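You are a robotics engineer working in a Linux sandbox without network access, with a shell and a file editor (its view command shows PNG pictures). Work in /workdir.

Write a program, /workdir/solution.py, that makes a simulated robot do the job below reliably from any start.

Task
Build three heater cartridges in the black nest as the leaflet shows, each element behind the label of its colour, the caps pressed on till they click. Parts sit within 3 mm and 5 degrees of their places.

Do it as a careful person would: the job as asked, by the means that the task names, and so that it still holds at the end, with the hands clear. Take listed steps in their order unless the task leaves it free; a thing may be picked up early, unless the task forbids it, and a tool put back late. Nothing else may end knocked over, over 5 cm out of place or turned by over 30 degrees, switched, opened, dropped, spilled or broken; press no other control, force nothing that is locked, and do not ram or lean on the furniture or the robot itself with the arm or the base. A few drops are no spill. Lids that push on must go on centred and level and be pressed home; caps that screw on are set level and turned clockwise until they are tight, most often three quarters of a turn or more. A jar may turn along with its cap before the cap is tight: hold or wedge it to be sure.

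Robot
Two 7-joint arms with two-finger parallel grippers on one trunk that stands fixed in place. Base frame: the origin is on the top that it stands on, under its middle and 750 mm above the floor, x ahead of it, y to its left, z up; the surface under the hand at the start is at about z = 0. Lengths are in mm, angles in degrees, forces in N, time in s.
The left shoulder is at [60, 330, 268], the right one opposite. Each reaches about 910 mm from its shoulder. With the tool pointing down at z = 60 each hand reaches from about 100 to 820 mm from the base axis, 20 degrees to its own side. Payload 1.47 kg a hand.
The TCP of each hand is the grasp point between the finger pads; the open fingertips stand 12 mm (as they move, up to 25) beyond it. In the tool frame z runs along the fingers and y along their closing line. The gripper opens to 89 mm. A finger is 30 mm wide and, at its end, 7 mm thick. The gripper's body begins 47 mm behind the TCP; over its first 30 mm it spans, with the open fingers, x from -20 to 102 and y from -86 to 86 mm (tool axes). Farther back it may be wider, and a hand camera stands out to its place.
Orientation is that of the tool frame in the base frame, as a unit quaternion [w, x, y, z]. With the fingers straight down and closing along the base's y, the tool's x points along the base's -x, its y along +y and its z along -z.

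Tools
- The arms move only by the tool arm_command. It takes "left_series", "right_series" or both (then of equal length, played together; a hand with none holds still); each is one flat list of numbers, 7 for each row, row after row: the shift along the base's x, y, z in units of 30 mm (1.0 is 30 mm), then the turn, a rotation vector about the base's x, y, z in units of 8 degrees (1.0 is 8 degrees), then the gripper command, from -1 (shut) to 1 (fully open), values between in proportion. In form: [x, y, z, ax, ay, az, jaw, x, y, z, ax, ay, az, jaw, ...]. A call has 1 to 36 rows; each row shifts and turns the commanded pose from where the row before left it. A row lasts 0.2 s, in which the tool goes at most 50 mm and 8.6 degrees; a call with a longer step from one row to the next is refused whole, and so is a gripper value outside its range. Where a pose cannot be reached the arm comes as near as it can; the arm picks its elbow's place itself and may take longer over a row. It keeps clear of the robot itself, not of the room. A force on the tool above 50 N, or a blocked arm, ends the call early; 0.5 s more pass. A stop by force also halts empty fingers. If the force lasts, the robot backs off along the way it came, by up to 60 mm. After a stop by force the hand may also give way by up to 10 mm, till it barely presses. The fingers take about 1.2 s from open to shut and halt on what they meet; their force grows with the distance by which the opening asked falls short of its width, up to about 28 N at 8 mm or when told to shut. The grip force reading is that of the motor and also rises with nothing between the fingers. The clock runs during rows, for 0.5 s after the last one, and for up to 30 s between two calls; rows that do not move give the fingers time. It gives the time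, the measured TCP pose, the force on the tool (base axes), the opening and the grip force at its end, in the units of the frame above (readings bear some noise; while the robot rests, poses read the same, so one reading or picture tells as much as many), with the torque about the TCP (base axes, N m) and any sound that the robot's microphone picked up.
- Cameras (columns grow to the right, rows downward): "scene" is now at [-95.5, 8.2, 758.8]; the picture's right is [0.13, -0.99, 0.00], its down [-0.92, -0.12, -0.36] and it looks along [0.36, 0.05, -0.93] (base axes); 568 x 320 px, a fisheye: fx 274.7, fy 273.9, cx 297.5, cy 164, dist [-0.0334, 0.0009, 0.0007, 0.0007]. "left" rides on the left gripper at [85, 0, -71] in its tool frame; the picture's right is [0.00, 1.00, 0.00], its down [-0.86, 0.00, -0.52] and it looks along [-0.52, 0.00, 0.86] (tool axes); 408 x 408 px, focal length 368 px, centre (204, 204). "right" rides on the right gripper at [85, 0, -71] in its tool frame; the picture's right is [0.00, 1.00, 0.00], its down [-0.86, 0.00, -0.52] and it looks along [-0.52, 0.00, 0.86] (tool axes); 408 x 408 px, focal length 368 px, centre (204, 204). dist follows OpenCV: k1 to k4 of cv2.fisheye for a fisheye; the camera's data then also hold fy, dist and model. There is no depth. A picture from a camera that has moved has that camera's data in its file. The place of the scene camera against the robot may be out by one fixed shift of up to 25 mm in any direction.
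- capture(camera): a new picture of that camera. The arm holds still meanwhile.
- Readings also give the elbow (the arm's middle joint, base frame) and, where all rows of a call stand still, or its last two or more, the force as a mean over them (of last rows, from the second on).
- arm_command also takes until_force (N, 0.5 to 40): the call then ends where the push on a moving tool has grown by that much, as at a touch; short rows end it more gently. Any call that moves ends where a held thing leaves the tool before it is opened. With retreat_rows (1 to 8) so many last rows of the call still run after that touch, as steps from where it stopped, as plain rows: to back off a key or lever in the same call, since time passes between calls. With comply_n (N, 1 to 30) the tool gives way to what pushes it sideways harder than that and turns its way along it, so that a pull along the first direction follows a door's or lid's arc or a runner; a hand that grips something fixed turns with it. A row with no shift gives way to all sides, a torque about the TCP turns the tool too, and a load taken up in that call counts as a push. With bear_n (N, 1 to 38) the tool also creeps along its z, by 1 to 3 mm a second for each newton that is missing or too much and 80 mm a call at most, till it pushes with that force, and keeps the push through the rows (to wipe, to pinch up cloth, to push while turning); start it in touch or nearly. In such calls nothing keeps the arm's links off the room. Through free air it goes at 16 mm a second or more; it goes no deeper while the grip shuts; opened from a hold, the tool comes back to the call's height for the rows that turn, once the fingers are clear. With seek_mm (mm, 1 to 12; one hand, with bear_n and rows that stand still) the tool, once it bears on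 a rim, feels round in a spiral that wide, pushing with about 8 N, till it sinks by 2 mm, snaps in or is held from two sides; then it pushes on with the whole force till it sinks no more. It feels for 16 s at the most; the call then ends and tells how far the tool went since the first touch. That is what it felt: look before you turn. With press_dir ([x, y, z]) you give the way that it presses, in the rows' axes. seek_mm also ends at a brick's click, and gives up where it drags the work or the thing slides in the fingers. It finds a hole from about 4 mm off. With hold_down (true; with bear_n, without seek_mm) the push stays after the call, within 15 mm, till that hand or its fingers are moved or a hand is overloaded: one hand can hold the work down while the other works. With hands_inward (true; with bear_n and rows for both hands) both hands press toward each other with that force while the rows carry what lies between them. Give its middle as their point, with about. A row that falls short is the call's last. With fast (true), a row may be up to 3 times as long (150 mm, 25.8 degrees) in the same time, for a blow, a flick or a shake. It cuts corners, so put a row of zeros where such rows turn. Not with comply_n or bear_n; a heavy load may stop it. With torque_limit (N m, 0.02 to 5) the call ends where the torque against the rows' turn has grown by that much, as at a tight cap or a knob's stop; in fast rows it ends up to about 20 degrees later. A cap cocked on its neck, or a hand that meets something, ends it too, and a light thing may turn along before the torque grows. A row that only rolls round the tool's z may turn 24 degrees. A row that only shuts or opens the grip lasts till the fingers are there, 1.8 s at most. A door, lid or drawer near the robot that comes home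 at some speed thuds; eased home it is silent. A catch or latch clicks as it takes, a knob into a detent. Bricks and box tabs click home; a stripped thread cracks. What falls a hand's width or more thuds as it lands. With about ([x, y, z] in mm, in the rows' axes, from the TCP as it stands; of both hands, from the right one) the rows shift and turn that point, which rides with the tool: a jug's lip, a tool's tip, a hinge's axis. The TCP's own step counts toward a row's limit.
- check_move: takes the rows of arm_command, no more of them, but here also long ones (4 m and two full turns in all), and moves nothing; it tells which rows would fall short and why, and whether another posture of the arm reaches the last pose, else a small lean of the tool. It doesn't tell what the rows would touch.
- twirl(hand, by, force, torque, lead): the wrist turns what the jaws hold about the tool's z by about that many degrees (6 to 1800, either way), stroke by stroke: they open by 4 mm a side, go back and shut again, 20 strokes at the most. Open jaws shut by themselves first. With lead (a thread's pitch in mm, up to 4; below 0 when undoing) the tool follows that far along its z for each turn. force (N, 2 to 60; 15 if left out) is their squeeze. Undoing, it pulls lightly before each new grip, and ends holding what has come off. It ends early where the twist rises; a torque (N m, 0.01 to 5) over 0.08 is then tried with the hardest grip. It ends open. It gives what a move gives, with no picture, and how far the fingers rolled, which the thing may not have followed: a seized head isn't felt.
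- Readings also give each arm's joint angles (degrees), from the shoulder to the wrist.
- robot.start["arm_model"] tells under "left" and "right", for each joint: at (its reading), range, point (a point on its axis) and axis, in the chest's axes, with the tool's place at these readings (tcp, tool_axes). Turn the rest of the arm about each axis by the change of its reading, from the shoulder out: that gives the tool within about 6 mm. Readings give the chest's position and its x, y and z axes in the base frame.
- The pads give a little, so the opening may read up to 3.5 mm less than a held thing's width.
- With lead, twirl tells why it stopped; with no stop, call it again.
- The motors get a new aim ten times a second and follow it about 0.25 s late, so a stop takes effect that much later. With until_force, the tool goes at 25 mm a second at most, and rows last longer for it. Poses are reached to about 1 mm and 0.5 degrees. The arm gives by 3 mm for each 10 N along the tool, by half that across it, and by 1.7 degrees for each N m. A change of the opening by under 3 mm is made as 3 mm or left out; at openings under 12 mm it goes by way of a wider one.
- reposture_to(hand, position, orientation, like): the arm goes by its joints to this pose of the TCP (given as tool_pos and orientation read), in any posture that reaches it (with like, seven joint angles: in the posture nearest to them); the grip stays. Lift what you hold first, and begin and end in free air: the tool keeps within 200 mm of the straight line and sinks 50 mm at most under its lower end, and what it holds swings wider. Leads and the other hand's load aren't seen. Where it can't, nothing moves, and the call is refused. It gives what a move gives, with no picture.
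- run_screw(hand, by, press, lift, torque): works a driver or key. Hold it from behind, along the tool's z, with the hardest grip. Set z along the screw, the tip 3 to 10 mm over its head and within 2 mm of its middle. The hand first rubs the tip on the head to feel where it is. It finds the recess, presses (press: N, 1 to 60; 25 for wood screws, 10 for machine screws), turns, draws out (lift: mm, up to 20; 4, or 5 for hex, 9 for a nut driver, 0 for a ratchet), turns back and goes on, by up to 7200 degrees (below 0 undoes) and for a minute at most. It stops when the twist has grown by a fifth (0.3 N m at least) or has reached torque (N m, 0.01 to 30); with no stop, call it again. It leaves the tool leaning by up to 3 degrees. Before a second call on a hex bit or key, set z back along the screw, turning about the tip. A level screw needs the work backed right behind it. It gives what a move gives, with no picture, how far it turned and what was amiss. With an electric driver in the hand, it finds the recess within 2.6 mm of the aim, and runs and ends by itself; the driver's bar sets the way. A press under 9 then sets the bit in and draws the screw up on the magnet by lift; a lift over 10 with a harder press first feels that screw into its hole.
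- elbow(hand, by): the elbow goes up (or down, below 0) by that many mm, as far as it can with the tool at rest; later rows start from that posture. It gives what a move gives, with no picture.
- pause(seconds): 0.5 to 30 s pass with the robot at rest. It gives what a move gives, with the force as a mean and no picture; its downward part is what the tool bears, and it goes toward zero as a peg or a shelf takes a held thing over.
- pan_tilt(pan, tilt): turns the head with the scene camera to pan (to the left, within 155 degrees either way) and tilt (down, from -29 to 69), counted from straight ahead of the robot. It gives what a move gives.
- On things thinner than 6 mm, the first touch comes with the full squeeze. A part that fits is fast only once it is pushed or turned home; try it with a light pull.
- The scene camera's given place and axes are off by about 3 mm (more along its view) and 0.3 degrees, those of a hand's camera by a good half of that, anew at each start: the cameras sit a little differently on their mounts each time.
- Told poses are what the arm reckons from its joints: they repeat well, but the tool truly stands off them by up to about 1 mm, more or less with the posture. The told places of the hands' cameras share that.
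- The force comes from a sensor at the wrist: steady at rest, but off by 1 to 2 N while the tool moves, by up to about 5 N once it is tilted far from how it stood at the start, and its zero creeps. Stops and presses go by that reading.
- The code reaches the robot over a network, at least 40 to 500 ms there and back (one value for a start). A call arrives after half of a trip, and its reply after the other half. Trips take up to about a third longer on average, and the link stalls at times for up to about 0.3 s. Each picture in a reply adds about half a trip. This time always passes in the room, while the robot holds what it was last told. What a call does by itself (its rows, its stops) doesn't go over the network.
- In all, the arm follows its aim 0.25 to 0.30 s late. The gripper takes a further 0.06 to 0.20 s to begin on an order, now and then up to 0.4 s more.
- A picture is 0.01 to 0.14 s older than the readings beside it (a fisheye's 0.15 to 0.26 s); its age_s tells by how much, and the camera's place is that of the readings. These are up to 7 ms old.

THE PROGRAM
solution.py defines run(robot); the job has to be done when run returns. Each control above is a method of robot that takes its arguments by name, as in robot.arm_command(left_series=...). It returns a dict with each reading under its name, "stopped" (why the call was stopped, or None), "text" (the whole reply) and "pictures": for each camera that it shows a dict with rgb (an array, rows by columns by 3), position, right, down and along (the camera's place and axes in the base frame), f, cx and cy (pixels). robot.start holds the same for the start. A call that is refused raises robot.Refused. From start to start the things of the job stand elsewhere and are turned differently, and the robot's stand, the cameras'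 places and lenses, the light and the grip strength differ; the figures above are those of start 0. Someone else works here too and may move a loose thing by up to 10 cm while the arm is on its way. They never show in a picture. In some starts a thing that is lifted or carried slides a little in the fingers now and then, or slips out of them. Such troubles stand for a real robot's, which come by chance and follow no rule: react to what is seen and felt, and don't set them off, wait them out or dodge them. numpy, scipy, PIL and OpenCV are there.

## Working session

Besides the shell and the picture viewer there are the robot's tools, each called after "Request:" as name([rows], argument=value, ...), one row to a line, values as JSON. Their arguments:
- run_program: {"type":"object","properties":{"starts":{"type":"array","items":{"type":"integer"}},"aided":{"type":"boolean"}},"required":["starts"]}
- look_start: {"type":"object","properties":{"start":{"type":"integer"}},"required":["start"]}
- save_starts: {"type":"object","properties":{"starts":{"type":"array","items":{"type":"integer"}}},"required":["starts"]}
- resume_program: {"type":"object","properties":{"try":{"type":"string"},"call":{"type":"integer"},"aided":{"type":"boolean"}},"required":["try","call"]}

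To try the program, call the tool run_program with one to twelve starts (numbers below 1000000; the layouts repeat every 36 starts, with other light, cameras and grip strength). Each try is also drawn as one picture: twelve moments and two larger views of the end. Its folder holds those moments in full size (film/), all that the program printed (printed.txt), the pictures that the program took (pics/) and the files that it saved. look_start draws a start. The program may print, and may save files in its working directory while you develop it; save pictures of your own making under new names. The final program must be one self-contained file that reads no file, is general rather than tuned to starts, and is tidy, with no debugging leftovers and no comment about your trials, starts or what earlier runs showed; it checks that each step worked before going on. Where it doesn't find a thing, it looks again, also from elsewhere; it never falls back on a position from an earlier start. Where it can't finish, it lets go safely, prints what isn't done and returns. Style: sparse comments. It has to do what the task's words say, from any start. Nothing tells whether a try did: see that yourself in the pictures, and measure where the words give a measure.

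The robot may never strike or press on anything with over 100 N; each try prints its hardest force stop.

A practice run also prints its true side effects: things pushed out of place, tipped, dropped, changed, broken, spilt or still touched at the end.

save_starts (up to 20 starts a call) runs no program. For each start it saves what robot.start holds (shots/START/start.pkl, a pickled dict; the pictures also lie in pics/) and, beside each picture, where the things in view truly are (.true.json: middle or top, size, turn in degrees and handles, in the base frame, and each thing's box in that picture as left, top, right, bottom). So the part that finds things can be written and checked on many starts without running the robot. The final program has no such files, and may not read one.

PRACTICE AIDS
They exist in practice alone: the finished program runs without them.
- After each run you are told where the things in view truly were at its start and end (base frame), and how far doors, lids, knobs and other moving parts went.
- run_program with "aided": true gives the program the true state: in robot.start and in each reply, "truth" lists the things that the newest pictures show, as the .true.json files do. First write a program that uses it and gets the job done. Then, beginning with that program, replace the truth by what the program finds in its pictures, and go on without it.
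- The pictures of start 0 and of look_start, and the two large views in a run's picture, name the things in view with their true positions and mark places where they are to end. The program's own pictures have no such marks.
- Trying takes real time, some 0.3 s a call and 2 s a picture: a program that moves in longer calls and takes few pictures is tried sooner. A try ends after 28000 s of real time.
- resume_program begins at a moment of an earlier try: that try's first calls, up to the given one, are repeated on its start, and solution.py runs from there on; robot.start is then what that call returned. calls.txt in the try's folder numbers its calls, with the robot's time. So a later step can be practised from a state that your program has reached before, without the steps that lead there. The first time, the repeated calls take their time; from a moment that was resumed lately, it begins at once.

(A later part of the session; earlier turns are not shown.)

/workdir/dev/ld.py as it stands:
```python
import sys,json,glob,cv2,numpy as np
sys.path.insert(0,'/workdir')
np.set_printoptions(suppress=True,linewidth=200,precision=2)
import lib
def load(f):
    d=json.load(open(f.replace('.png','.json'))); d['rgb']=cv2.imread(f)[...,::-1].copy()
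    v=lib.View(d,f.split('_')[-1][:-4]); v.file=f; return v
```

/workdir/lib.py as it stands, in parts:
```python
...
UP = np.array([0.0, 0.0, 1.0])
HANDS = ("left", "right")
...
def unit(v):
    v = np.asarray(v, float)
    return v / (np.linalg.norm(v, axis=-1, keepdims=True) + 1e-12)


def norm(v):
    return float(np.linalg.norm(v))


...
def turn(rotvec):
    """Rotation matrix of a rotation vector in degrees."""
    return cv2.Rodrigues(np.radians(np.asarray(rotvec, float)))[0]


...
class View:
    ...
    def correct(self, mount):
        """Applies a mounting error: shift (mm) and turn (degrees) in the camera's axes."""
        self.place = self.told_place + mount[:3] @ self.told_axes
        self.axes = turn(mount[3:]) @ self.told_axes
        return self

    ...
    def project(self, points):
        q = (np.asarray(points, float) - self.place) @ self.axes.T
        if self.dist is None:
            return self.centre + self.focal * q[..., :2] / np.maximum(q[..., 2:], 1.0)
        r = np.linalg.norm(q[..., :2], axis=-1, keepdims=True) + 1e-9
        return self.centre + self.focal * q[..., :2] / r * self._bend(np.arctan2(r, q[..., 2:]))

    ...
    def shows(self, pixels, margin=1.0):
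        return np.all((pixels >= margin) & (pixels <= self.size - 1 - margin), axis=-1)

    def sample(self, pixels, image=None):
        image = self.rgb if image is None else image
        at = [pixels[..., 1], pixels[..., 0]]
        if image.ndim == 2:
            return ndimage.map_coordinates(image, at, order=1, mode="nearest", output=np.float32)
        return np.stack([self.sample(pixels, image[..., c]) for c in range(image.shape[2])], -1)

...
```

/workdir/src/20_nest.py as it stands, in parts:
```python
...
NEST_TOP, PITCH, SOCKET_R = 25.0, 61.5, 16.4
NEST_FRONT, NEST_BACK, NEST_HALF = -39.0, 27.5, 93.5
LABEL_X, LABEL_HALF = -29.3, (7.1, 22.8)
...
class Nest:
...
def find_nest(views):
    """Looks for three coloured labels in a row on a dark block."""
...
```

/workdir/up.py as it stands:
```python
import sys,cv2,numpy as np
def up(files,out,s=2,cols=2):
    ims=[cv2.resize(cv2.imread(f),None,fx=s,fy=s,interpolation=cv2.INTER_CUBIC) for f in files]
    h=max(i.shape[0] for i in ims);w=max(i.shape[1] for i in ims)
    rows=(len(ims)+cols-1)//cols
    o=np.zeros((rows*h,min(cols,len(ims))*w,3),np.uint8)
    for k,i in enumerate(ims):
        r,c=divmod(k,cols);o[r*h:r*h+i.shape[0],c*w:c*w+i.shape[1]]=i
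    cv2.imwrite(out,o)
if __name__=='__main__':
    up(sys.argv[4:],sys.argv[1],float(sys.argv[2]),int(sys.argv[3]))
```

Request:
run_program(starts=[11,12,14,16], aided=true)

```text
start 11: the program ran to its end; ended at 51 s after 40 calls; force stops 0; side effects: none; picture: runs/009_start11/film.png
truly, at the start (base frame, mm): cartridge barrel middle [374.0, 253.0, 26.0], turned 130.0 degrees; red heater element middle [157.0, 180.0, 33.0], turned -74.0 degrees; wick tube middle [259.0, -283.0, 20.0], turned 163.0 degrees; silicone seal middle [202.0, -265.0, 4.0], turned 153.0 degrees; cartridge barrel middle [292.0, 110.0, 26.0], turned -23.0 degrees; yellow heater element middle [350.0, 113.0, 33.0], turned 120.0 degrees; wick tube middle [303.0, -154.0, 20.0], turned -7.0 degrees; silicone seal middle [-73.0, -289.0, 4.0], turned -126.0 degrees; cartridge barrel middle [316.0, -46.0, 26.0], turned -48.0 degrees; blue heater element middle [227.0, 165.0, 33.0], turned 176.0 degrees; wick tube middle [366.0, -173.0, 20.0], turned 25.0 degrees; silicone seal middle [152.0, -197.0, 4.0], turned -155.0 degrees; end cap middle [58.0, -223.0, 8.0], turned -97.0 degrees; end cap middle [312.0, -246.0, 8.0], turned -99.0 degrees; end cap middle [190.0, -404.0, 8.0], turned -122.0 degrees; leaflet middle [522.0, -110.0, 133.0], turned -92.0 degrees
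truly, at the end (base frame, mm): cartridge barrel middle [374.0, 253.0, 26.0], turned 130.0 degrees; red heater element middle [157.0, 180.0, 33.0], turned -74.0 degrees; wick tube middle [259.0, -283.0, 20.0], turned 163.0 degrees; silicone seal middle [202.0, -265.0, 4.0], turned 153.0 degrees; cartridge barrel middle [292.0, 110.0, 26.0], turned -23.0 degrees; yellow heater element middle [350.0, 113.0, 33.0], turned 120.0 degrees; wick tube middle [303.0, -154.0, 20.0], turned -7.0 degrees; silicone seal middle [-73.0, -289.0, 4.0], turned -126.0 degrees; cartridge barrel middle [316.0, -46.0, 26.0], turned -48.0 degrees; blue heater element middle [227.0, 165.0, 33.0], turned 176.0 degrees; wick tube middle [366.0, -173.0, 20.0], turned 25.0 degrees; silicone seal middle [152.0, -197.0, 4.0], turned -155.0 degrees; end cap middle [58.0, -223.0, 8.0], turned -97.0 degrees; end cap middle [312.0, -246.0, 8.0], turned -99.0 degrees; end cap middle [190.0, -404.0, 8.0], turned -122.0 degrees; stock carton middle [547.0, -550.0, 50.0], turned -87.0 degrees
4.7, -37.1, -0.6, 132.7, -0.2, 84.4, -134.8], [15.6, -37.1, -1.1, 132.7, -0.8, 84.3, -134.1]] [[-0.4, 0.2, -0.1], [0.4, -0.5, -0.1]]
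True
67.5 t 8.2 8.2 real 14 [[-1.3, -38.0, 10.6, 132.7, 6.6, 84.9, -74.9], [-1.5, -37.7, 11.0, 132.5, 6.6, 84.9, -75.1]] [[-0.3, 0.4, -0.1], [0.0, 0.5, -0.6]]
True
0 t 10.3 10.3 real 18 [[-19.4, -41.3, 22.6, 132.2, 14.8, 86.9, -16.7], [-18.5, -41.0, 22.1, 132.2, 14.2, 86.7, -16.2]] [[0.0, -0.1, -0.2], [0.3, -0.4, 0.1]]
True
-67.5 t 12.3 12.3 real 23 [[-38.2, -48.2, 33.3, 131.3, 24.1, 91.5, 39.6], [-37.6, -47.8, 33.0, 131.2, 23.7, 91.3, 40.1]] [[0.1, 0.1, -0.2], [0.4, -0.1, 0.1]]
True
-135 t 14.3 14.3 real 26 [[-56.7, -59.1, 40.1, 129.8, 34.1, 100.0, 94.5], [-56.5, -58.8, 40.0, 129.7, 33.9, 99.9, 94.7]] [[-0.3, -0.3, -0.1], [0.0, -0.1, 0.2]]
Nest(centre=array([197.74774542, -27.56507399,  25.        ]), yaw=-0.020924144230320962, colours=('blue', 'yellow', 'red'))
over t 22.5 19.8 real 40 [[-22.5, -65.2, 61.2, 126.1, 53.1, 95.9, 73.9], [-31.6, -39.0, 16.2, 132.4, 10.3, 85.7, -11.7]] [[-0.6, -0.5, 0.1], [-0.4, 0.4, -0.3]]
120 t 24.1 19.8 real 43 [[-20.9, -67.8, 75.8, 137.1, 64.8, 82.9, 71.8], [-31.6, -39.0, 16.2, 132.4, 10.3, 85.7, -11.7]] [[-0.4, 0.2, -0.3], [-0.4, 0.4, -0.3]]
0 t 26.4 19.8 real 46 [[-14.3, -45.9, 77.0, 139.0, 50.5, 65.3, -38.4], [-31.6, -39.0, 16.2, 132.4, 10.3, 85.7, -11.7]] [[-0.4, 0.3, -0.3], [-0.4, 0.4, -0.3]]
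-120 t 28.6 19.8 real 50 [[1.2, -21.2, 66.6, 141.9, 26.0, 50.0, -140.3], [-31.6, -39.0, 16.2, 132.4, 10.3, 85.7, -11.7]] [[-0.2, 0.2, -0.5], [-0.4, 0.4, -0.3]]
park t 35.1 19.8 real 59 [[-69.4, -45.0, 29.0, 131.9, 20.3, 89.2, -23.0], [-31.6, -39.0, 16.2, 132.4, 10.3, 85.7, -11.7]] [[-0.6, -0.1, -0.6], [-0.4, 0.4, -0.3]]
over t 35.1 40.8 real 67 [[-69.4, -45.0, 29.0, 131.9, 20.3, 89.2, -23.0], [35.2, -31.3, 25.5, 139.2, 13.9, 70.0, -132.8]] [[-0.6, -0.1, -0.6], [0.2, 0.2, 0.4]]
120 t 35.1 42.5 real 71 [[-69.4, -45.0, 29.0, 131.9, 20.3, 89.2, -23.0], [34.3, -22.1, 31.4, 152.2, 15.6, 48.0, -132.0]] [[-0.6, -0.1, -0.6], [-0.2, -0.3, 0.9]]
0 t 35.1 44.7 real 74 [[-69.4, -45.0, 29.0, 131.9, 20.3, 89.2, -23.0], [12.0, -30.7, 53.3, 150.9, 30.9, 52.9, -24.2]] [[-0.6, -0.1, -0.6], [0.1, 0.1, 0.7]]
-120 t 35.1 47.0 real 78 [[-69.4, -45.0, 29.0, 131.9, 20.3, 89.2, -23.0], [-6.7, -51.7, 68.0, 148.2, 51.4, 68.0, 79.5]] [[-0.6, -0.1, -0.6], [-0.3, 0.4, 0.7]]
park t 35.1 50.4 real 84 [[-69.4, -45.0, 29.0, 131.9, 20.3, 89.2, -23.0], [-16.5, -37.2, 5.9, 132.5, 3.5, 84.4, -4.0]] [[-0.6, -0.1, -0.6], [0.6, -0.8, 0.3]]

start 12: the program ran to its end; ended at 50 s after 40 calls; force stops 0; side effects: none; picture: runs/009_start12/film.png
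truly, at the start (base frame, mm): cartridge barrel middle [204.0, 269.0, 26.0], turned 146.0 degrees; red heater element middle [377.0, 257.0, 33.0], turned 39.0 degrees; wick tube middle [395.0, -3.0, 20.0], turned 150.0 degrees; silicone seal middle [67.0, -149.0, 4.0], turned 54.0 degrees; cartridge barrel middle [385.0, 190.0, 26.0], turned -7.0 degrees; yellow heater element middle [395.0, 425.0, 33.0], turned -120.0 degrees; wick tube middle [443.0, -184.0, 20.0], turned -148.0 degrees; silicone seal middle [235.0, -291.0, 4.0], turned 18.0 degrees; cartridge barrel middle [444.0, 105.0, 26.0], turned -72.0 degrees; blue heater element middle [193.0, 376.0, 33.0], turned 129.0 degrees; wick tube middle [181.0, 132.0, 20.0], turned 24.0 degrees; end cap middle [232.0, -162.0, 8.0], turned -91.0 degrees; end cap middle [187.0, -70.0, 8.0], turned -38.0 degrees; end cap middle [369.0, -190.0, 8.0], turned -68.0 degrees; leaflet middle [621.0, 21.0, 133.0], turned -88.0 degrees; stock carton middle [647.0, -400.0, 50.0], turned -87.0 degrees
truly, at the end (base frame, mm): cartridge barrel middle [204.0, 269.0, 26.0], turned 146.0 degrees; red heater element middle [377.0, 257.0, 33.0], turned 39.0 degrees; wick tube middle [395.0, -3.0, 20.0], turned 150.0 degrees; silicone seal middle [67.0, -149.0, 4.0], turned 54.0 degrees; cartridge barrel middle [385.0, 190.0, 26.0], turned -7.0 degrees; wick tube middle [443.0, -184.0, 20.0], turned -148.0 degrees; silicone seal middle [235.0, -291.0, 4.0], turned 18.0 degrees; cartridge barrel middle [444.0, 105.0, 26.0], turned -72.0 degrees; wick tube middle [181.0, 132.0, 20.0], turned 24.0 degrees; silicone seal middle [304.0, -188.0, 4.0], turned 30.0 degrees; end cap middle [232.0, -162.0, 8.0], turned -91.0 degrees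; end cap middle [187.0, -70.0, 8.0], turned -38.0 degrees; end cap middle [369.0, -190.0, 8.0], turned -68.0 degrees; stock carton middle [647.0, -400.0, 50.0], turned -87.0 degrees
real 13 [[15.2, -37.0, -0.8, 132.7, -0.6, 84.3, -134.3], [15.3, -37.2, -1.0, 132.8, -0.5, 84.2, -134.5]] [[0.1, 0.1, 0.0], [0.1, -0.1, 0.0]]
True
67.5 t 10.4 10.4 real 17 [[-0.5, -37.5, 10.2, 132.3, 6.1, 85.1, -74.5], [-0.5, -37.8, 10.3, 132.6, 6.1, 84.7, -74.4]] [[0.3, 0.2, 0.6], [0.2, 0.4, -0.3]]
True
0 t 12.2 12.2 real 21 [[-19.6, -41.3, 22.9, 132.0, 14.7, 87.0, -16.9], [-19.4, -41.2, 22.7, 132.1, 14.5, 86.9, -16.5]] [[0.1, -0.2, 0.3], [0.0, -0.1, -0.2]]
True
-67.5 t 14.1 14.1 real 25 [[-38.2, -48.0, 33.3, 131.2, 24.0, 91.6, 39.9], [-38.0, -47.9, 33.1, 131.2, 23.8, 91.6, 40.0]] [[0.0, -0.0, 0.0], [-0.1, -0.3, 0.1]]
True
-135 t 15.9 15.9 real 28 [[-56.8, -59.1, 40.1, 129.7, 34.1, 100.1, 94.6], [-57.0, -59.0, 40.3, 129.6, 34.1, 100.1, 94.5]] [[-0.3, -0.4, -0.2], [0.2, -0.1, -0.4]]
Nest(centre=array([296.18859918, 122.32213659,  25.        ]), yaw=0.046525889788881614, colours=('blue', 'yellow', 'red'))
over t 22.9 20.9 real 40 [[-35.0, -64.2, 51.7, 138.0, 44.9, 93.1, 75.6], [-30.7, -38.8, 15.6, 132.4, 10.0, 85.6, -11.2]] [[-0.1, 0.5, -0.2], [-0.3, 0.3, -0.1]]
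120 t 24.5 20.9 real 43 [[-34.0, -65.7, 67.9, 150.0, 59.1, 79.5, 73.1], [-30.7, -38.8, 15.6, 132.4, 10.0, 85.6, -11.2]] [[0.1, 0.1, -0.1], [-0.3, 0.3, -0.1]]
0 t 26.6 20.9 real 47 [[-19.8, -43.5, 59.9, 152.7, 42.8, 61.1, -34.0], [-30.7, -38.8, 15.6, 132.4, 10.0, 85.6, -11.2]] [[0.0, 0.3, -0.1], [-0.3, 0.3, -0.1]]
-120 t 28.7 20.9 real 50 [[2.6, -28.9, 39.4, 154.9, 23.5, 50.6, -138.3], [-30.7, -38.8, 15.6, 132.4, 10.0, 85.6, -11.2]] [[-0.2, -0.0, 0.1], [-0.3, 0.3, -0.1]]
park t 34.5 20.9 real 59 [[-63.6, -42.7, 25.8, 132.1, 17.3, 87.8, -19.6], [-30.7, -38.8, 15.6, 132.4, 10.0, 85.6, -11.2]] [[0.1, 0.1, -1.0], [-0.3, 0.3, -0.1]]
over t 34.5 39.9 real 66 [[-63.6, -42.7, 25.8, 132.1, 17.3, 87.8, -19.6], [20.3, 9.6, 45.2, 105.0, -7.2, 68.2, -114.9]] [[0.1, 0.1, -1.0], [-0.3, 0.8, -0.3]]
120 t 34.5 41.4 real 69 [[-63.6, -42.7, 25.8, 132.1, 17.3, 87.8, -19.6], [20.2, 19.0, 45.3, 115.5, -17.0, 51.9, -108.1]] [[0.1, 0.1, -1.0], [-0.3, -0.0, -0.5]]
0 t 34.5 43.6 real 73 [[-63.6, -42.7, 25.8, 132.1, 17.3, 87.8, -19.6], [36.2, 15.5, 27.8, 115.6, -9.1, 51.0, 6.7]] [[0.1, 0.1, -1.0], [0.1, 0.2, 0.2]]
-120 t 34.5 45.7 real 76 [[-63.6, -42.7, 25.8, 132.1, 17.3, 87.8, -19.6], [49.7, 14.1, 13.5, 115.9, -4.2, 50.4, 123.2]] [[0.1, 0.1, -1.0], [-0.6, -0.2, -0.9]]
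park t 34.5 50.0 real 83 [[-63.6, -42.7, 25.8, 132.1, 17.3, 87.8, -19.6], [25.4, -41.5, -22.7, 132.4, -14.8, 86.7, 17.2]] [[0.1, 0.1, -1.0], [-0.1, 0.3, -0.1]]

start 14: the program ran to its end; ended at 54 s after 40 calls; force stops 0; side effects: none; picture: runs/009_start14/film.png
truly, at the start (base frame, mm): cartridge barrel middle [95.0, 224.0, 26.0], turned 122.0 degrees; red heater element middle [210.0, 248.0, 33.0], turned -92.0 degrees; wick tube middle [332.0, -119.0, 20.0], turned 168.0 degrees; silicone seal middle [118.0, -173.0, 4.0], turned -166.0 degrees; cartridge barrel middle [234.0, -66.0, 26.0], turned -47.0 degrees; yellow heater element middle [270.0, 257.0, 33.0], turned 177.0 degrees; wick tube middle [150.0, 31.0, 20.0], turned 147.0 degrees; silicone seal middle [391.0, 3.0, 4.0], turned 79.0 degrees; cartridge barrel middle [585.0, 247.0, 26.0], turned -125.0 degrees; blue heater element middle [171.0, 158.0, 33.0], turned -83.0 degrees; wick tube middle [191.0, -412.0, 20.0], turned 60.0 degrees; silicone seal middle [419.0, -309.0, 4.0], turned 47.0 degrees; end cap middle [170.0, -247.0, 8.0], turned -62.0 degrees; end cap middle [315.0, -328.0, 8.0], turned -30.0 degrees; end cap middle [253.0, -179.0, 8.0], turned -81.0 degrees; leaflet middle [614.0, -11.0, 133.0], turned -92.0 degrees
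truly, at the end (base frame, mm): cartridge barrel middle [95.0, 224.0, 26.0], turned 122.0 degrees; wick tube middle [332.0, -119.0, 20.0], turned 168.0 degrees; silicone seal middle [118.0, -173.0, 4.0], turned -166.0 degrees; cartridge barrel middle [234.0, -66.0, 26.0], turned -47.0 degrees; wick tube middle [150.0, 31.0, 20.0], turned 147.0 degrees; silicone seal middle [391.0, 3.0, 4.0], turned 79.0 degrees; cartridge barrel middle [585.0, 247.0, 26.0], turned -125.0 degrees; blue heater element middle [171.0, 158.0, 33.0], turned -83.0 degrees; wick tube middle [191.0, -412.0, 20.0], turned 60.0 degrees; silicone seal middle [419.0, -309.0, 4.0], turned 47.0 degrees; end cap middle [170.0, -247.0, 8.0], turned -62.0 degrees; end cap middle [315.0, -328.0, 8.0], turned -30.0 degrees; end cap middle [253.0, -179.0, 8.0], turned -81.0 degrees; stock carton middle [647.0, -500.0, 50.0], turned -87.0 degrees
.7 6.7 real 11 [[15.8, -37.0, -1.2, 132.6, -0.8, 84.4, -134.3], [15.7, -37.1, -1.1, 132.8, -0.8, 84.3, -134.2]] [[0.0, -0.4, 0.2], [-0.3, 0.2, 0.1]]
True
67.5 t 9.0 9.0 real 15 [[-1.4, -37.7, 10.8, 132.5, 6.6, 85.0, -75.0], [-1.5, -37.7, 10.9, 132.4, 6.6, 85.0, -75.0]] [[0.0, -0.4, -0.2], [-0.3, 0.2, -0.3]]
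True
0 t 11.4 11.4 real 20 [[-19.3, -41.1, 22.7, 132.0, 14.6, 87.0, -16.6], [-19.5, -41.1, 22.8, 132.0, 14.7, 87.1, -16.5]] [[0.0, -0.2, 0.1], [-0.1, 0.2, 0.3]]
True
-67.5 t 13.7 13.7 real 25 [[-37.5, -47.8, 32.9, 131.3, 23.7, 91.4, 40.2], [-37.7, -47.8, 33.0, 131.1, 23.8, 91.5, 40.0]] [[-0.2, -0.5, -0.1], [0.0, 0.0, 0.2]]
True
-135 t 16.1 16.1 real 29 [[-56.4, -58.8, 40.0, 129.8, 33.9, 99.7, 94.7], [-56.8, -58.9, 40.1, 129.7, 33.9, 100.0, 94.8]] [[0.0, -0.2, -0.4], [-0.3, -0.5, 0.2]]
Nest(centre=array([300.65602745,  25.03583708,  25.        ]), yaw=0.005129520790518427, colours=('blue', 'yellow', 'red'))
over t 24.3 21.9 real 43 [[-36.6, -57.9, 62.8, 125.5, 48.7, 90.6, 77.9], [-31.6, -39.1, 16.3, 132.5, 10.1, 85.5, -11.5]] [[-0.2, -0.5, 0.4], [-0.2, -0.4, 0.0]]
120 t 26.1 21.9 real 47 [[-37.8, -61.6, 77.3, 136.2, 61.2, 78.1, 74.1], [-31.6, -39.1, 16.3, 132.5, 10.1, 85.5, -11.5]] [[0.0, 0.1, -0.4], [-0.2, -0.4, 0.0]]
0 t 28.6 21.9 real 51 [[-30.1, -37.8, 77.3, 138.6, 43.7, 60.0, -33.5], [-31.6, -39.1, 16.3, 132.5, 10.1, 85.5, -11.5]] [[0.1, -0.1, 0.0], [-0.2, -0.4, 0.0]]
-120 t 31.0 21.9 real 55 [[-10.7, -16.3, 61.7, 141.4, 19.5, 48.0, -135.1], [-31.6, -39.1, 16.3, 132.5, 10.1, 85.5, -11.5]] [[-0.2, 0.1, 0.1], [-0.2, -0.4, 0.0]]
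park t 37.3 21.9 real 64 [[-71.1, -45.4, 29.8, 131.5, 21.1, 89.8, -23.9], [-31.6, -39.1, 16.3, 132.5, 10.1, 85.5, -11.5]] [[-0.0, 0.3, 1.3], [-0.2, -0.4, 0.0]]
over t 37.3 42.8 real 72 [[-71.1, -45.4, 29.8, 131.5, 21.1, 89.8, -23.9], [21.2, -10.1, 32.8, 122.5, 5.8, 66.2, -124.3]] [[-0.0, 0.3, 1.3], [-0.4, 0.2, -0.8]]
120 t 37.3 44.7 real 75 [[-71.1, -45.4, 29.8, 131.5, 21.1, 89.8, -23.9], [21.7, -0.2, 34.4, 133.7, -0.1, 46.6, -119.9]] [[-0.0, 0.3, 1.3], [-0.7, 0.5, -0.6]]
0 t 37.3 47.1 real 79 [[-71.1, -45.4, 29.8, 131.5, 21.1, 89.8, -23.9], [21.8, -0.2, 34.1, 133.7, 0.0, 46.6, 0.3]] [[-0.0, 0.3, 1.3], [-0.2, 0.2, -0.7]]
-120 t 37.3 49.6 real 83 [[-71.1, -45.4, 29.8, 131.5, 21.1, 89.8, -23.9], [22.1, -0.1, 33.7, 133.6, 0.3, 46.7, 119.8]] [[-0.0, 0.3, 1.3], [0.0, 0.3, -0.5]]
park t 37.3 53.4 real 90 [[-71.1, -45.4, 29.8, 131.5, 21.1, 89.8, -23.9], [7.6, -37.9, -11.0, 132.7, -6.6, 84.7, 7.5]] [[-0.0, 0.3, 1.3], [0.0, 0.4, -0.8]]

start 16: the program ran to its end; ended at 47 s after 40 calls; force stops 0; side effects: none; picture: runs/009_start16/film.png
truly, at the start (base frame, mm): cartridge barrel middle [275.0, 305.0, 26.0], turned 21.0 degrees; wick tube middle [393.0, 11.0, 20.0], turned -114.0 degrees; yellow heater element middle [415.0, 387.0, 33.0], turned -104.0 degrees; wick tube middle [597.0, -215.0, 20.0], turned -47.0 degrees; silicone seal middle [72.0, 37.0, 4.0], turned 151.0 degrees; cartridge barrel middle [431.0, 144.0, 26.0], turned -103.0 degrees; blue heater element middle [159.0, 270.0, 33.0], turned -174.0 degrees; wick tube middle [206.0, 80.0, 20.0], turned -73.0 degrees; silicone seal middle [67.0, -188.0, 4.0], turned 24.0 degrees; end cap middle [151.0, -103.0, 8.0], turned -119.0 degrees; end cap middle [402.0, -135.0, 8.0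], turned -63.0 degrees; end cap middle [322.0, -135.0, 8.0], turned -110.0 degrees; leaflet middle [624.0, 110.0, 133.0], turned -88.0 degrees
truly, at the end (base frame, mm): cartridge barrel middle [275.0, 305.0, 26.0], turned 21.0 degrees; red heater element middle [276.0, 396.0, 33.0], turned -73.0 degrees; wick tube middle [393.0, 11.0, 20.0], turned -114.0 degrees; cartridge barrel middle [299.0, 505.0, 26.0], turned 176.0 degrees; yellow heater element middle [415.0, 387.0, 33.0], turned -104.0 degrees; wick tube middle [597.0, -215.0, 20.0], turned -47.0 degrees; cartridge barrel middle [431.0, 144.0, 26.0], turned -103.0 degrees; blue heater element middle [159.0, 270.0, 33.0], turned -174.0 degrees; wick tube middle [206.0, 80.0, 20.0], turned -73.0 degrees; silicone seal middle [67.0, -188.0, 4.0], turned 24.0 degrees; end cap middle [151.0, -103.0, 8.0], turned -119.0 degrees; end cap middle [402.0, -135.0, 8.0], turned -63.0 degrees; end cap middle [322.0, -135.0, 8.0], turned -110.0 degrees; stock carton middle [647.0, -400.0, 50.0], turned -87.0 degrees
, 1.7, 132.7, 1.0, 84.2, 133.7], [16.5, -37.0, -1.8, 132.7, -1.0, 84.4, -133.9]] [[0.1, -0.2, 0.1], [-0.5, 0.2, -0.4]]
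True
67.5 t 8.6 8.6 real 15 [[28.7, -37.8, -10.4, 132.6, -6.2, 84.7, 74.2], [-1.1, -37.8, 10.5, 132.5, 6.6, 85.0, -75.0]] [[0.4, 0.3, -0.3], [-0.4, 0.3, 0.1]]
True
0 t 10.6 10.6 real 19 [[46.0, -40.9, -21.9, 132.1, -14.0, 86.7, 15.9], [-19.2, -41.3, 22.4, 132.3, 14.7, 86.9, -16.7]] [[0.1, 0.2, 0.1], [-0.3, -0.2, -0.2]]
True
-67.5 t 12.6 12.6 real 23 [[65.2, -47.7, -32.8, 131.4, -23.5, 91.1, -40.3], [-37.5, -48.1, 32.9, 131.5, 23.8, 91.2, 40.0]] [[0.0, 0.1, -0.4], [-0.3, -0.3, -0.5]]
True
-135 t 14.6 14.6 real 27 [[83.4, -57.7, -39.9, 129.7, -33.2, 99.2, -95.6], [-56.8, -59.0, 40.1, 129.7, 34.0, 99.9, 94.5]] [[-0.1, -0.2, -0.6], [-0.1, -0.1, 0.3]]
Nest(centre=array([296.37637819, 121.33763702,  25.        ]), yaw=0.10831897267294721, colours=('blue', 'yellow', 'red'))
over t 21.7 20.1 real 39 [[98.4, -46.9, -44.0, 140.0, -31.0, 79.5, -90.2], [-31.5, -39.0, 16.2, 132.5, 10.3, 85.5, -11.6]] [[-0.1, 0.4, 0.2], [-0.1, -0.0, -0.6]]
120 t 23.4 20.1 real 42 [[100.2, -40.8, -58.1, 152.8, -40.2, 59.0, -88.2], [-31.5, -39.0, 16.2, 132.5, 10.3, 85.5, -11.6]] [[0.1, 0.1, 0.0], [-0.1, -0.0, -0.6]]
0 t 25.6 20.1 real 45 [[77.4, -27.4, -36.6, 154.7, -21.1, 50.0, 16.7], [-31.5, -39.0, 16.2, 132.5, 10.3, 85.5, -11.6]] [[0.3, 0.1, 0.0], [-0.1, -0.0, -0.6]]
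-120 t 27.8 20.1 real 49 [[54.7, -23.0, -13.6, 155.4, -7.1, 47.3, 125.7], [-31.5, -39.0, 16.2, 132.5, 10.3, 85.5, -11.6]] [[-0.2, -0.0, -0.5], [-0.1, -0.0, -0.6]]
park t 30.8 20.1 real 54 [[47.4, -59.8, -40.5, 129.4, -34.9, 101.0, 41.6], [-31.5, -39.0, 16.2, 132.5, 10.3, 85.5, -11.6]] [[-0.0, 0.3, -0.2], [-0.1, -0.0, -0.6]]
over t 30.8 36.3 real 61 [[47.4, -59.8, -40.5, 129.4, -34.9, 101.0, 41.6], [19.2, 9.6, 46.2, 105.1, -7.4, 68.4, -114.5]] [[-0.0, 0.3, -0.2], [-0.3, 0.2, -0.7]]
120 t 30.8 37.9 real 64 [[47.4, -59.8, -40.5, 129.4, -34.9, 101.0, 41.6], [22.1, 18.3, 43.1, 115.6, -15.8, 51.9, -108.7]] [[-0.0, 0.3, -0.2], [-0.6, 0.2, -0.5]]
0 t 30.8 40.2 real 68 [[47.4, -59.8, -40.5, 129.4, -34.9, 101.0, 41.6], [37.4, 15.1, 26.4, 115.9, -8.4, 50.7, 6.0]] [[-0.0, 0.3, -0.2], [0.2, -0.1, -0.3]]
-120 t 30.8 42.4 real 72 [[47.4, -59.8, -40.5, 129.4, -34.9, 101.0, 41.6], [50.6, 14.0, 12.5, 116.0, -3.9, 50.4, 123.1]] [[-0.0, 0.3, -0.2], [-0.9, 0.8, -0.1]]
park t 30.8 47.3 real 79 [[47.4, -59.8, -40.5, 129.4, -34.9, 101.0, 41.6], [24.6, -40.8, -22.1, 132.2, -14.2, 86.7, 16.7]] [[-0.0, 0.3, -0.2], [0.3, 1.1, -0.9]]
```

```bash
cd /workdir; ls -d runs/* | tail -4; d=$(ls -d runs/* | tail -4 | head -1); cut -c1-220 $d/printed.txt; tail -qn1 runs/*start1[1246]/printed.txt | cut -c1-50; python3 up.py v/a.png 0.75 6 $(ls $d/pics/*.png | grep -v -E "000_|scene")
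```

```text
runs/009_start11
runs/009_start12
runs/009_start14
runs/009_start16
True
hub t 2.0 2.0 real 3 [[4.6, -37.6, 6.4, 132.8, 4.1, 84.6, -139.6], [71.4, -50.3, -35.6, 130.7, -26.8, 93.5, -103.9]] [[-0.9, 0.6, -0.1], [0.4, 0.3, -0.4]]
straight t 3.2 5.1 real 8 [[14.8, -37.1, -0.6, 132.7, -0.2, 84.4, -134.7], [15.5, -37.0, -1.0, 132.7, -0.8, 84.3, -134.2]] [[-0.4, 0.1, -0.1], [0.5, -0.5, -0.5]]
True
135 t 6.2 6.2 real 10 [[14.7, -37.1, -0.6, 132.7, -0.2, 84.4, -134.8], [15.6, -37.1, -1.1, 132.7, -0.8, 84.3, -134.1]] [[-0.4, 0.2, -0.1], [0.4, -0.5, -0.1]]
True
67.5 t 8.2 8.2 real 14 [[-1.3, -38.0, 10.6, 132.7, 6.6, 84.9, -74.9], [-1.5, -37.7, 11.0, 132.5, 6.6, 84.9, -75.1]] [[-0.3, 0.4, -0.1], [0.0, 0.5, -0.6]]
True
0 t 10.3 10.3 real 18 [[-19.4, -41.3, 22.6, 132.2, 14.8, 86.9, -16.7], [-18.5, -41.0, 22.1, 132.2, 14.2, 86.7, -16.2]] [[0.0, -0.1, -0.2], [0.3, -0.4, 0.1]]
True
-67.5 t 12.3 12.3 real 23 [[-38.2, -48.2, 33.3, 131.3, 24.1, 91.5, 39.6], [-37.6, -47.8, 33.0, 131.2, 23.7, 91.3, 40.1]] [[0.1, 0.1, -0.2], [0.4, -0.1, 0.1]]
True
-135 t 14.3 14.3 real 26 [[-56.7, -59.1, 40.1, 129.8, 34.1, 100.0, 94.5], [-56.5, -58.8, 40.0, 129.7, 33.9, 99.9, 94.7]] [[-0.3, -0.3, -0.1], [0.0, -0.1, 0.2]]
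Nest(centre=array([197.74774542, -27.56507399,  25.        ]), yaw=-0.020924144230320962, colours=('blue', 'yellow', 'red'))
over t 22.5 19.8 real 40 [[-22.5, -65.2, 61.2, 126.1, 53.1, 95.9, 73.9], [-31.6, -39.0, 16.2, 132.4, 10.3, 85.7, -11.7]] [[-0.6, -0.5, 0.1], [-0.4, 0.4, -0.3]]
120 t 24.1 19.8 real 43 [[-20.9, -67.8, 75.8, 137.1, 64.8, 82.9, 71.8], [-31.6, -39.0, 16.2, 132.4, 10.3, 85.7, -11.7]] [[-0.4, 0.2, -0.3], [-0.4, 0.4, -0.3]]
0 t 26.4 19.8 real 46 [[-14.3, -45.9, 77.0, 139.0, 50.5, 65.3, -38.4], [-31.6, -39.0, 16.2, 132.4, 10.3, 85.7, -11.7]] [[-0.4, 0.3, -0.3], [-0.4, 0.4, -0.3]]
-120 t 28.6 19.8 real 50 [[1.2, -21.2, 66.6, 141.9, 26.0, 50.0, -140.3], [-31.6, -39.0, 16.2, 132.4, 10.3, 85.7, -11.7]] [[-0.2, 0.2, -0.5], [-0.4, 0.4, -0.3]]
park t 35.1 19.8 real 59 [[-69.4, -45.0, 29.0, 131.9, 20.3, 89.2, -23.0], [-31.6, -39.0, 16.2, 132.4, 10.3, 85.7, -11.7]] [[-0.6, -0.1, -0.6], [-0.4, 0.4, -0.3]]
over t 35.1 40.8 real 67 [[-69.4, -45.0, 29.0, 131.9, 20.3, 89.2, -23.0], [35.2, -31.3, 25.5, 139.2, 13.9, 70.0, -132.8]] [[-0.6, -0.1, -0.6], [0.2, 0.2, 0.4]]
120 t 35.1 42.5 real 71 [[-69.4, -45.0, 29.0, 131.9, 20.3, 89.2, -23.0], [34.3, -22.1, 31.4, 152.2, 15.6, 48.0, -132.0]] [[-0.6, -0.1, -0.6], [-0.2, -0.3, 0.9]]
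0 t 35.1 44.7 real 74 [[-69.4, -45.0, 29.0, 131.9, 20.3, 89.2, -23.0], [12.0, -30.7, 53.3, 150.9, 30.9, 52.9, -24.2]] [[-0.6, -0.1, -0.6], [0.1, 0.1, 0.7]]
-120 t 35.1 47.0 real 78 [[-69.4, -45.0, 29.0, 131.9, 20.3, 89.2, -23.0], [-6.7, -51.7, 68.0, 148.2, 51.4, 68.0, 79.5]] [[-0.6, -0.1, -0.6], [-0.3, 0.4, 0.7]]
park t 35.1 50.4 real 84 [[-69.4, -45.0, 29.0, 131.9, 20.3, 89.2, -23.0], [-16.5, -37.2, 5.9, 132.5, 3.5, 84.4, -4.0]] [[-0.6, -0.1, -0.6], [0.6, -0.8, 0.3]]
real 139.0806541442871
park t 35.1 50.4 real 84 [[-69.4, -45.0, 29.0, 131
park t 34.5 50.0 real 83 [[-63.6, -42.7, 25.8, 132
park t 37.3 53.4 real 90 [[-71.1, -45.4, 29.8, 131
park t 30.8 47.3 real 79 [[47.4, -59.8, -40.5, 129
```

View /workdir/v/a.png

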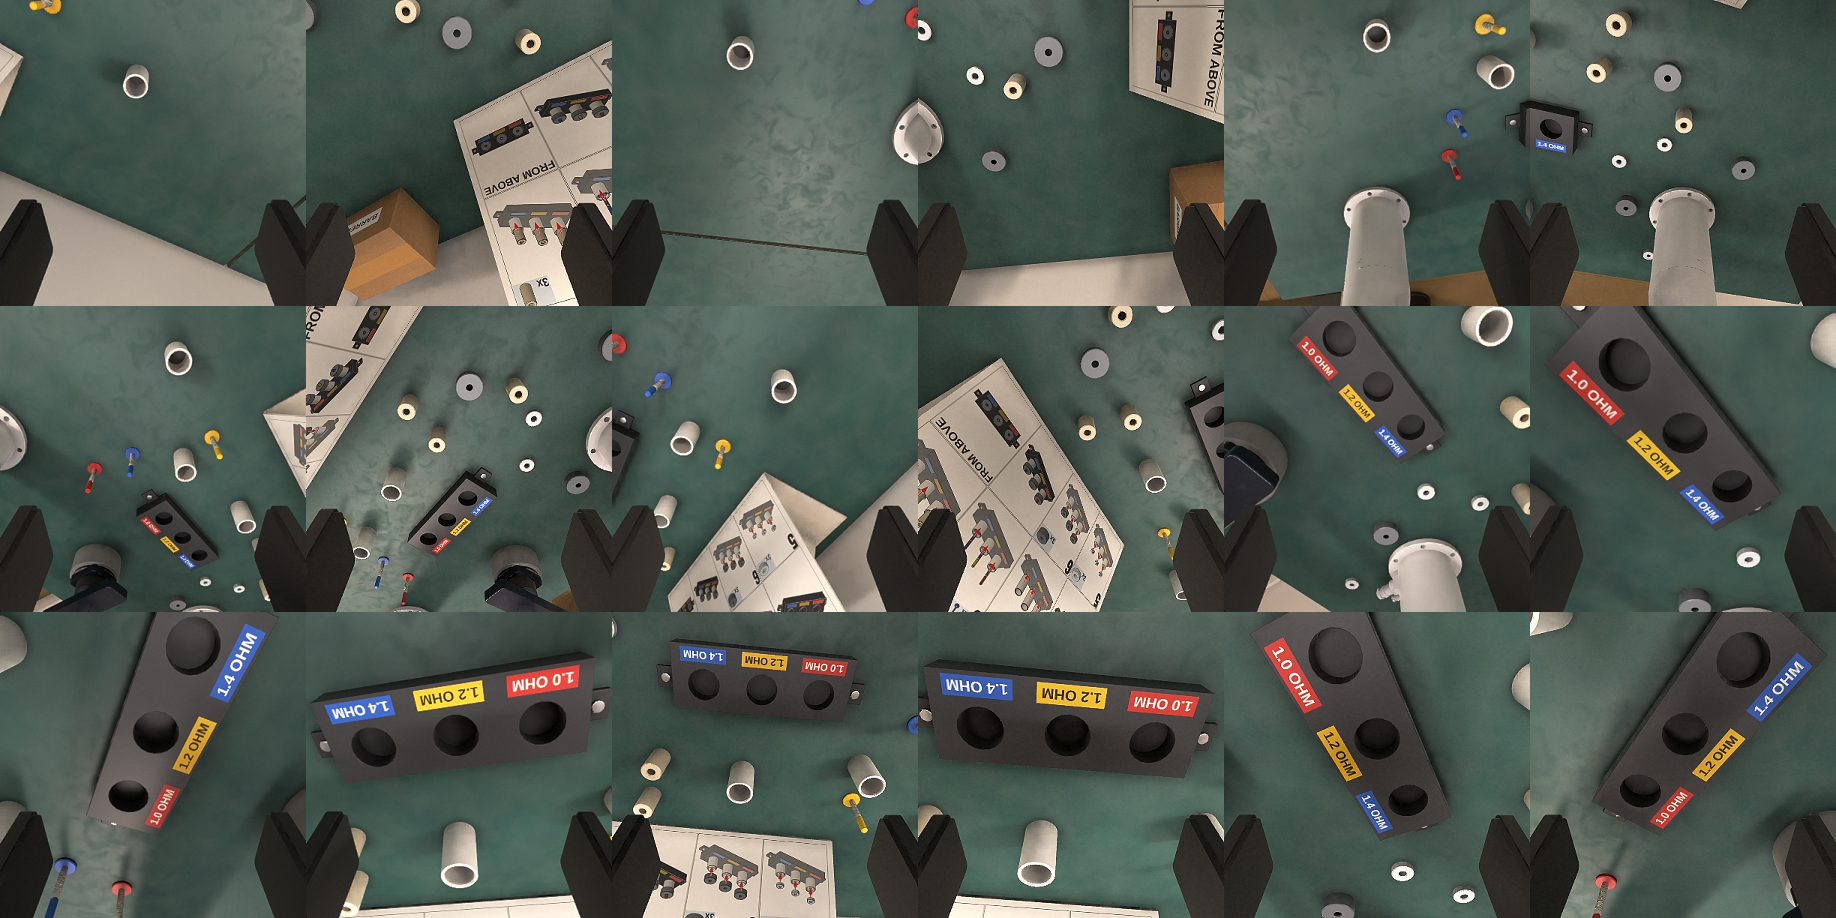

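```bash
cd /workdir; cat > src/15_edges.py <<'E'
# ---------------------------------------------------------------- edge fitting

@dataclass
class Outline:
    """Model points in a thing's own axes, with the way in which their edge runs."""
    points: np.ndarray
    runs: np.ndarray
    swell: np.ndarray

    @staticmethod
    def join(parts):
        return Outline(*(np.concatenate([getattr(p, n) for p in parts]) for n in ("points", "runs", "swell")))

    def only(self, keep):
        return Outline(self.points[keep], self.runs[keep], self.swell[keep])


def ring(radius, z, count, centre=(0.0, 0.0), swell=0.0):
    a = np.arange(count) * 2 * math.pi / count
    out = np.column_stack([np.cos(a), np.sin(a), 0 * a])
    return Outline(out * radius + [*centre, z], np.cross(UP, out), np.full(count, swell))


def rectangle(x0, x1, y0, y1, spacing):
    corners = np.array([[x0, y0, 0], [x1, y0, 0], [x1, y1, 0], [x0, y1, 0], [x0, y0, 0]], float)
    sides = []
    for a, b in zip(corners, corners[1:]):
        s = np.arange(2.0, norm(b - a) - 1.9, spacing)[:, None]
        sides.append(Outline(a + s * unit(b - a), unit(b - a) + 0 * s, np.zeros(len(s))))
    return Outline.join(sides)


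def image_normals(view, points, runs):
    pixels = view.project(points)
    along = unit(view.project(points + 0.1 * runs) - pixels)
    return pixels, np.column_stack([along[:, 1], -along[:, 0]])


def contrast(view, pixels, normals):
    """Relative change of colour across an edge at these pixels."""
    a, b = view.sample(pixels + 0.8 * normals), view.sample(pixels - 0.8 * normals)
    return np.linalg.norm(a - b, axis=-1) / np.sqrt((a + b).mean(-1) / 2 + 20)


def find_edges(view, pixels, normals, reach):
    """The offset of the nearest clear edge along each normal, and how clear it is (0 to 1)."""
    offsets = np.arange(-reach - 0.5, reach + 0.51, 0.25)
    g = contrast(view, pixels[:, None] + offsets[:, None] * normals[:, None], normals[:, None])
    g = ndimage.gaussian_filter1d(g, 1.5, axis=1, mode="nearest")
    mid = g[:, 1:-1]
    peaks = np.where((mid >= g[:, :-2]) & (mid > g[:, 2:]), mid, 0)
    k = np.argmax(np.minimum(peaks, 4 + 0.1 * peaks) / (1 + (offsets[1:-1] / reach) ** 2), axis=1)
    i = np.arange(len(k))
    left, top, right = g[i, k], g[i, k + 1], g[i, k + 2]
    found = offsets[k + 1] + 0.125 * np.clip((right - left) / (2 * top - left - right + 1e-6), -1, 1)
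    return found, np.clip((peaks[i, k] - 0.4) / 1.2, 0, 1) * view.shows(pixels, reach + 1)


def fit_edges(model, start, spread, reaches):
    """Fits parameters to edges; model(x) gives (view, points, runs, swell) for each picture.

    The parameters are held to zero with the given spreads. Returns them with the
    share of the visible model points that lie on an edge.
    """
    x, spread, share = np.array(start, float), np.array(spread, float), 0.0
    for reach in reaches:
        aims = []
        for view, points, runs, _ in model(x):
            pixels, normals = image_normals(view, points, runs)
            found, weight = find_edges(view, pixels, normals, reach)
            aims.append((pixels + found[:, None] * normals, normals, weight, view.shows(pixels, reach + 1)))
        weight, shown = (np.concatenate([aim[k] for aim in aims]) for k in (2, 3))

        def misses(v):
            return np.concatenate([((view.project(points) - aim[0]) * aim[1]).sum(1) + swell
                                   for (view, points, _, swell), aim in zip(model(v), aims)])

        for _ in range(4):
            miss = misses(x)
            slopes = np.column_stack([(misses(x + d) - miss) / 0.01 for d in 0.01 * np.eye(len(x))])
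            w = weight / (1 + (miss / (0.25 * reach)) ** 2)
            x -= np.linalg.solve((slopes.T * w) @ slopes + np.diag(1 / spread ** 2),
                                 (slopes.T * w) @ miss + x / spread ** 2)
        share = float(np.sum((np.abs(misses(x)) < 0.8) * np.minimum(2 * weight, 1)) / max(shown.sum(), 1))
    return x, share


def best_shift(view, points, runs, shifts):
    """The shift among those given that lays the points on the strongest edges."""
    _, normals = image_normals(view, points, runs)
    pixels = view.project(points + shifts[:, None])
    strength = np.minimum(contrast(view, pixels, normals[None]), 3) * view.shows(pixels)
    return shifts[np.argmax(strength.mean(1))]


def shift_grid(reach, step, first=(1, 0, 0), second=(0, 1, 0)):
    s = np.arange(-reach, reach + 1e-6, step)
    return np.array([a * np.array(first) + b * np.array(second) for a in s for b in s if a * a + b * b <= reach ** 2 * 1.1])


E
cat >> src/20_nest.py <<'E'
def nest_outline():
    parts = [rectangle(NEST_FRONT, NEST_BACK, -NEST_HALF, NEST_HALF, 5.0)]
    for y in (-PITCH, 0.0, PITCH):
        parts.append(ring(SOCKET_R, 0.0, 36, (0.0, y)))
        parts.append(rectangle(LABEL_X - LABEL_HALF[0], LABEL_X + LABEL_HALF[0],
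                               y - LABEL_HALF[1], y + LABEL_HALF[1], 3.0))
    return Outline.join(parts)


def calibrate(views, nest):
    """Finds a hand camera's mounting error and the nest from pictures at several wrist angles."""
    outline = nest_outline()
    axes = turn([0, 0, nest.yaw])
    first = views[0]
    centre = nest.centre + best_shift(first, nest.centre + outline.points @ axes.T, outline.runs @ axes.T, shift_grid(9, 1))

    def model(x):
        r = turn(x[8:11]) @ axes
        points = centre + [x[6], x[7], 0] + outline.points @ r.T
        return [(view.correct(x[:6]), points, outline.runs @ r.T, 0.0) for view in views]

    x, share = fit_edges(model, np.zeros(11), [3, 3, 3, 0.3, 0.3, 0.3, 9, 9, 0.02, 0.02, 3], (7, 6, 4, 3, 2, 1.5))
    model(x)
    return x[:6], Nest(centre + [x[6], x[7], 0], nest.yaw + x[10], nest.colours), share


E
cat src/*.py > lib.py; cat > /tmp/c.py <<'E'
import sys; sys.path.insert(0,'dev')
from ld import *
import time
from lib import *
for s in (11,12,14,16):
    V=[load(f) for f in sorted(glob.glob(f'runs/009_start{s}/pics/*.png')) if '000_' not in f]
    nest=find_nest(V[:11]); H=[v for v in V if v.camera!='scene'][10:]
    for h in HANDS:
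        vs=[v for v in H if v.camera==h]; t=time.time()
        m,n,sh=calibrate(vs,nest); print(s,h,m,n.centre,round(n.yaw,2),round(sh,2),round(time.time()-t,2))
        # free dims
        o=nest_outline(); ax=turn([0,0,n.yaw])
        def pts(d):
            P=o.points.copy(); k=len(rectangle(NEST_FRONT, NEST_BACK, -NEST_HALF, NEST_HALF, 5.0).points)
            Q=P[:k]; Q[:,0]+=d[0]*(Q[:,0]<=NEST_FRONT)+d[1]*(Q[:,0]>=NEST_BACK); Q[:,1]*=1+d[2]/NEST_HALF
            per=(len(P)-k)//3
            for i in range(3):
                c=np.array([0,(i-1)*PITCH,0]); Q=P[k+i*per:k+i*per+36]; Q[:]=c+(Q-c)*(1+d[3]/SOCKET_R); Q[:,1]+=(i-1)*d[4]
                c=c+[LABEL_X,0,0]; Q=P[k+i*per+36:k+(i+1)*per]; Q[:]=c+(Q-c)*[1+d[5]/LABEL_HALF[0],1+d[6]/LABEL_HALF[1],1]+[d[7],(i-1)*d[4],d[8]]
            return P
        def model(x):
            r=turn(x[8:11])@ax; P=n.centre+[x[6],x[7],0]+pts(x[11:])@r.T
            return [(v.correct(x[:6]),P,o.runs@r.T,0.) for v in vs]
        x,sh=fit_edges(model,np.r_[m,np.zeros(14)],[3,3,3,.3,.3,.3,9,9,.02,.02,3]+[3]*9,(3,2,1.5))
        print('    ',x[:6],x[6:11],'dims',x[11:],round(sh,2))
E
python3 /tmp/c.py
```

```text
11 left [-0.05  0.45 -0.72 -0.05  0.11  0.07] [196.31 -29.91  25.  ] -0.13 0.86 0.16
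     [ 0.04  0.62 -2.21 -0.01  0.14  0.08] [ 0.29 -0.04 -0.   -0.   -0.02] dims [-0.51 -0.09  0.69  0.01  0.15  0.02  0.22 -0.55  0.72] 0.93
11 right [ 0.57 -0.29  2.39 -0.21  0.03  0.03] [198.02 -29.39  25.  ] -0.08 0.9 0.2
     [ 0.53 -0.4  -0.04 -0.08  0.02  0.03] [ 0.28 -0.02  0.   -0.    0.01] dims [-0.82  0.07  1.27  0.13  0.55 -0.01  0.3  -0.7   0.37] 0.94
12 left [ 1.87  1.    5.54 -0.23  0.06  0.07] [297.22 120.12  25.  ] 0.12 0.86 0.2
     [ 1.86  0.87  2.79 -0.08  0.06  0.06] [ 0.32 -0.05 -0.    0.   -0.  ] dims [-0.98  0.27  1.23  0.11  0.53  0.07  0.38 -0.75  0.47] 0.96
12 right [-1.22  2.07 -1.19 -0.29 -0.09 -0.08] [297.27 120.54  25.  ] 0.08 0.86 0.21
     [-1.22  2.08 -2.98 -0.2  -0.09 -0.07] [ 0.25 -0.01  0.    0.    0.02] dims [-0.7   0.11  0.86 -0.08  0.21  0.07  0.31 -0.51  0.43] 0.96
14 left [-0.03  0.14 -1.43 -0.    0.12  0.07] [299.03  23.    25.  ] 0.15 0.54 0.16
     [ 0.03  0.39 -4.1   0.05  0.13  0.08] [ 0.36  0.11 -0.    0.   -0.  ] dims [-0.76 -0.02  0.89  0.06  0.33  0.16  0.42 -0.73  0.57] 0.59
14 right [-0.51 -1.59  4.35 -0.16  0.13  0.09] [295.48  18.75  25.  ] 0.03 0.9 0.18
     [-0.54 -1.61  2.2  -0.06  0.13  0.09] [ 0.24 -0.06 -0.    0.   -0.01] dims [-0.74  0.03  1.01  0.1   0.43 -0.02  0.26 -0.6   0.47] 0.96
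16 left [ 0.04 -0.07  0.98  0.03  0.08  0.06] [296.79 121.07  25.  ] 0.15 0.9 0.17
     [ 0.19 -0.01  0.4   0.05  0.11  0.08] [ 0.28 -0.05  0.    0.    0.02] dims [-0.47 -0.01  0.16  0.   -0.08 -0.08  0.05 -0.41  0.42] 0.96
16 right [ 0.74  0.09  1.11 -0.07 -0.05 -0.01] [297.54 120.22  25.  ] 0.0 0.79 0.17
     [ 0.96  0.2  -1.54  0.04 -0.01  0.03] [ 0.25 -0.05 -0.    0.    0.03] dims [-0.81  0.13  1.2  -0.12  0.42  0.19  0.47 -0.58  0.69] 0.91
```

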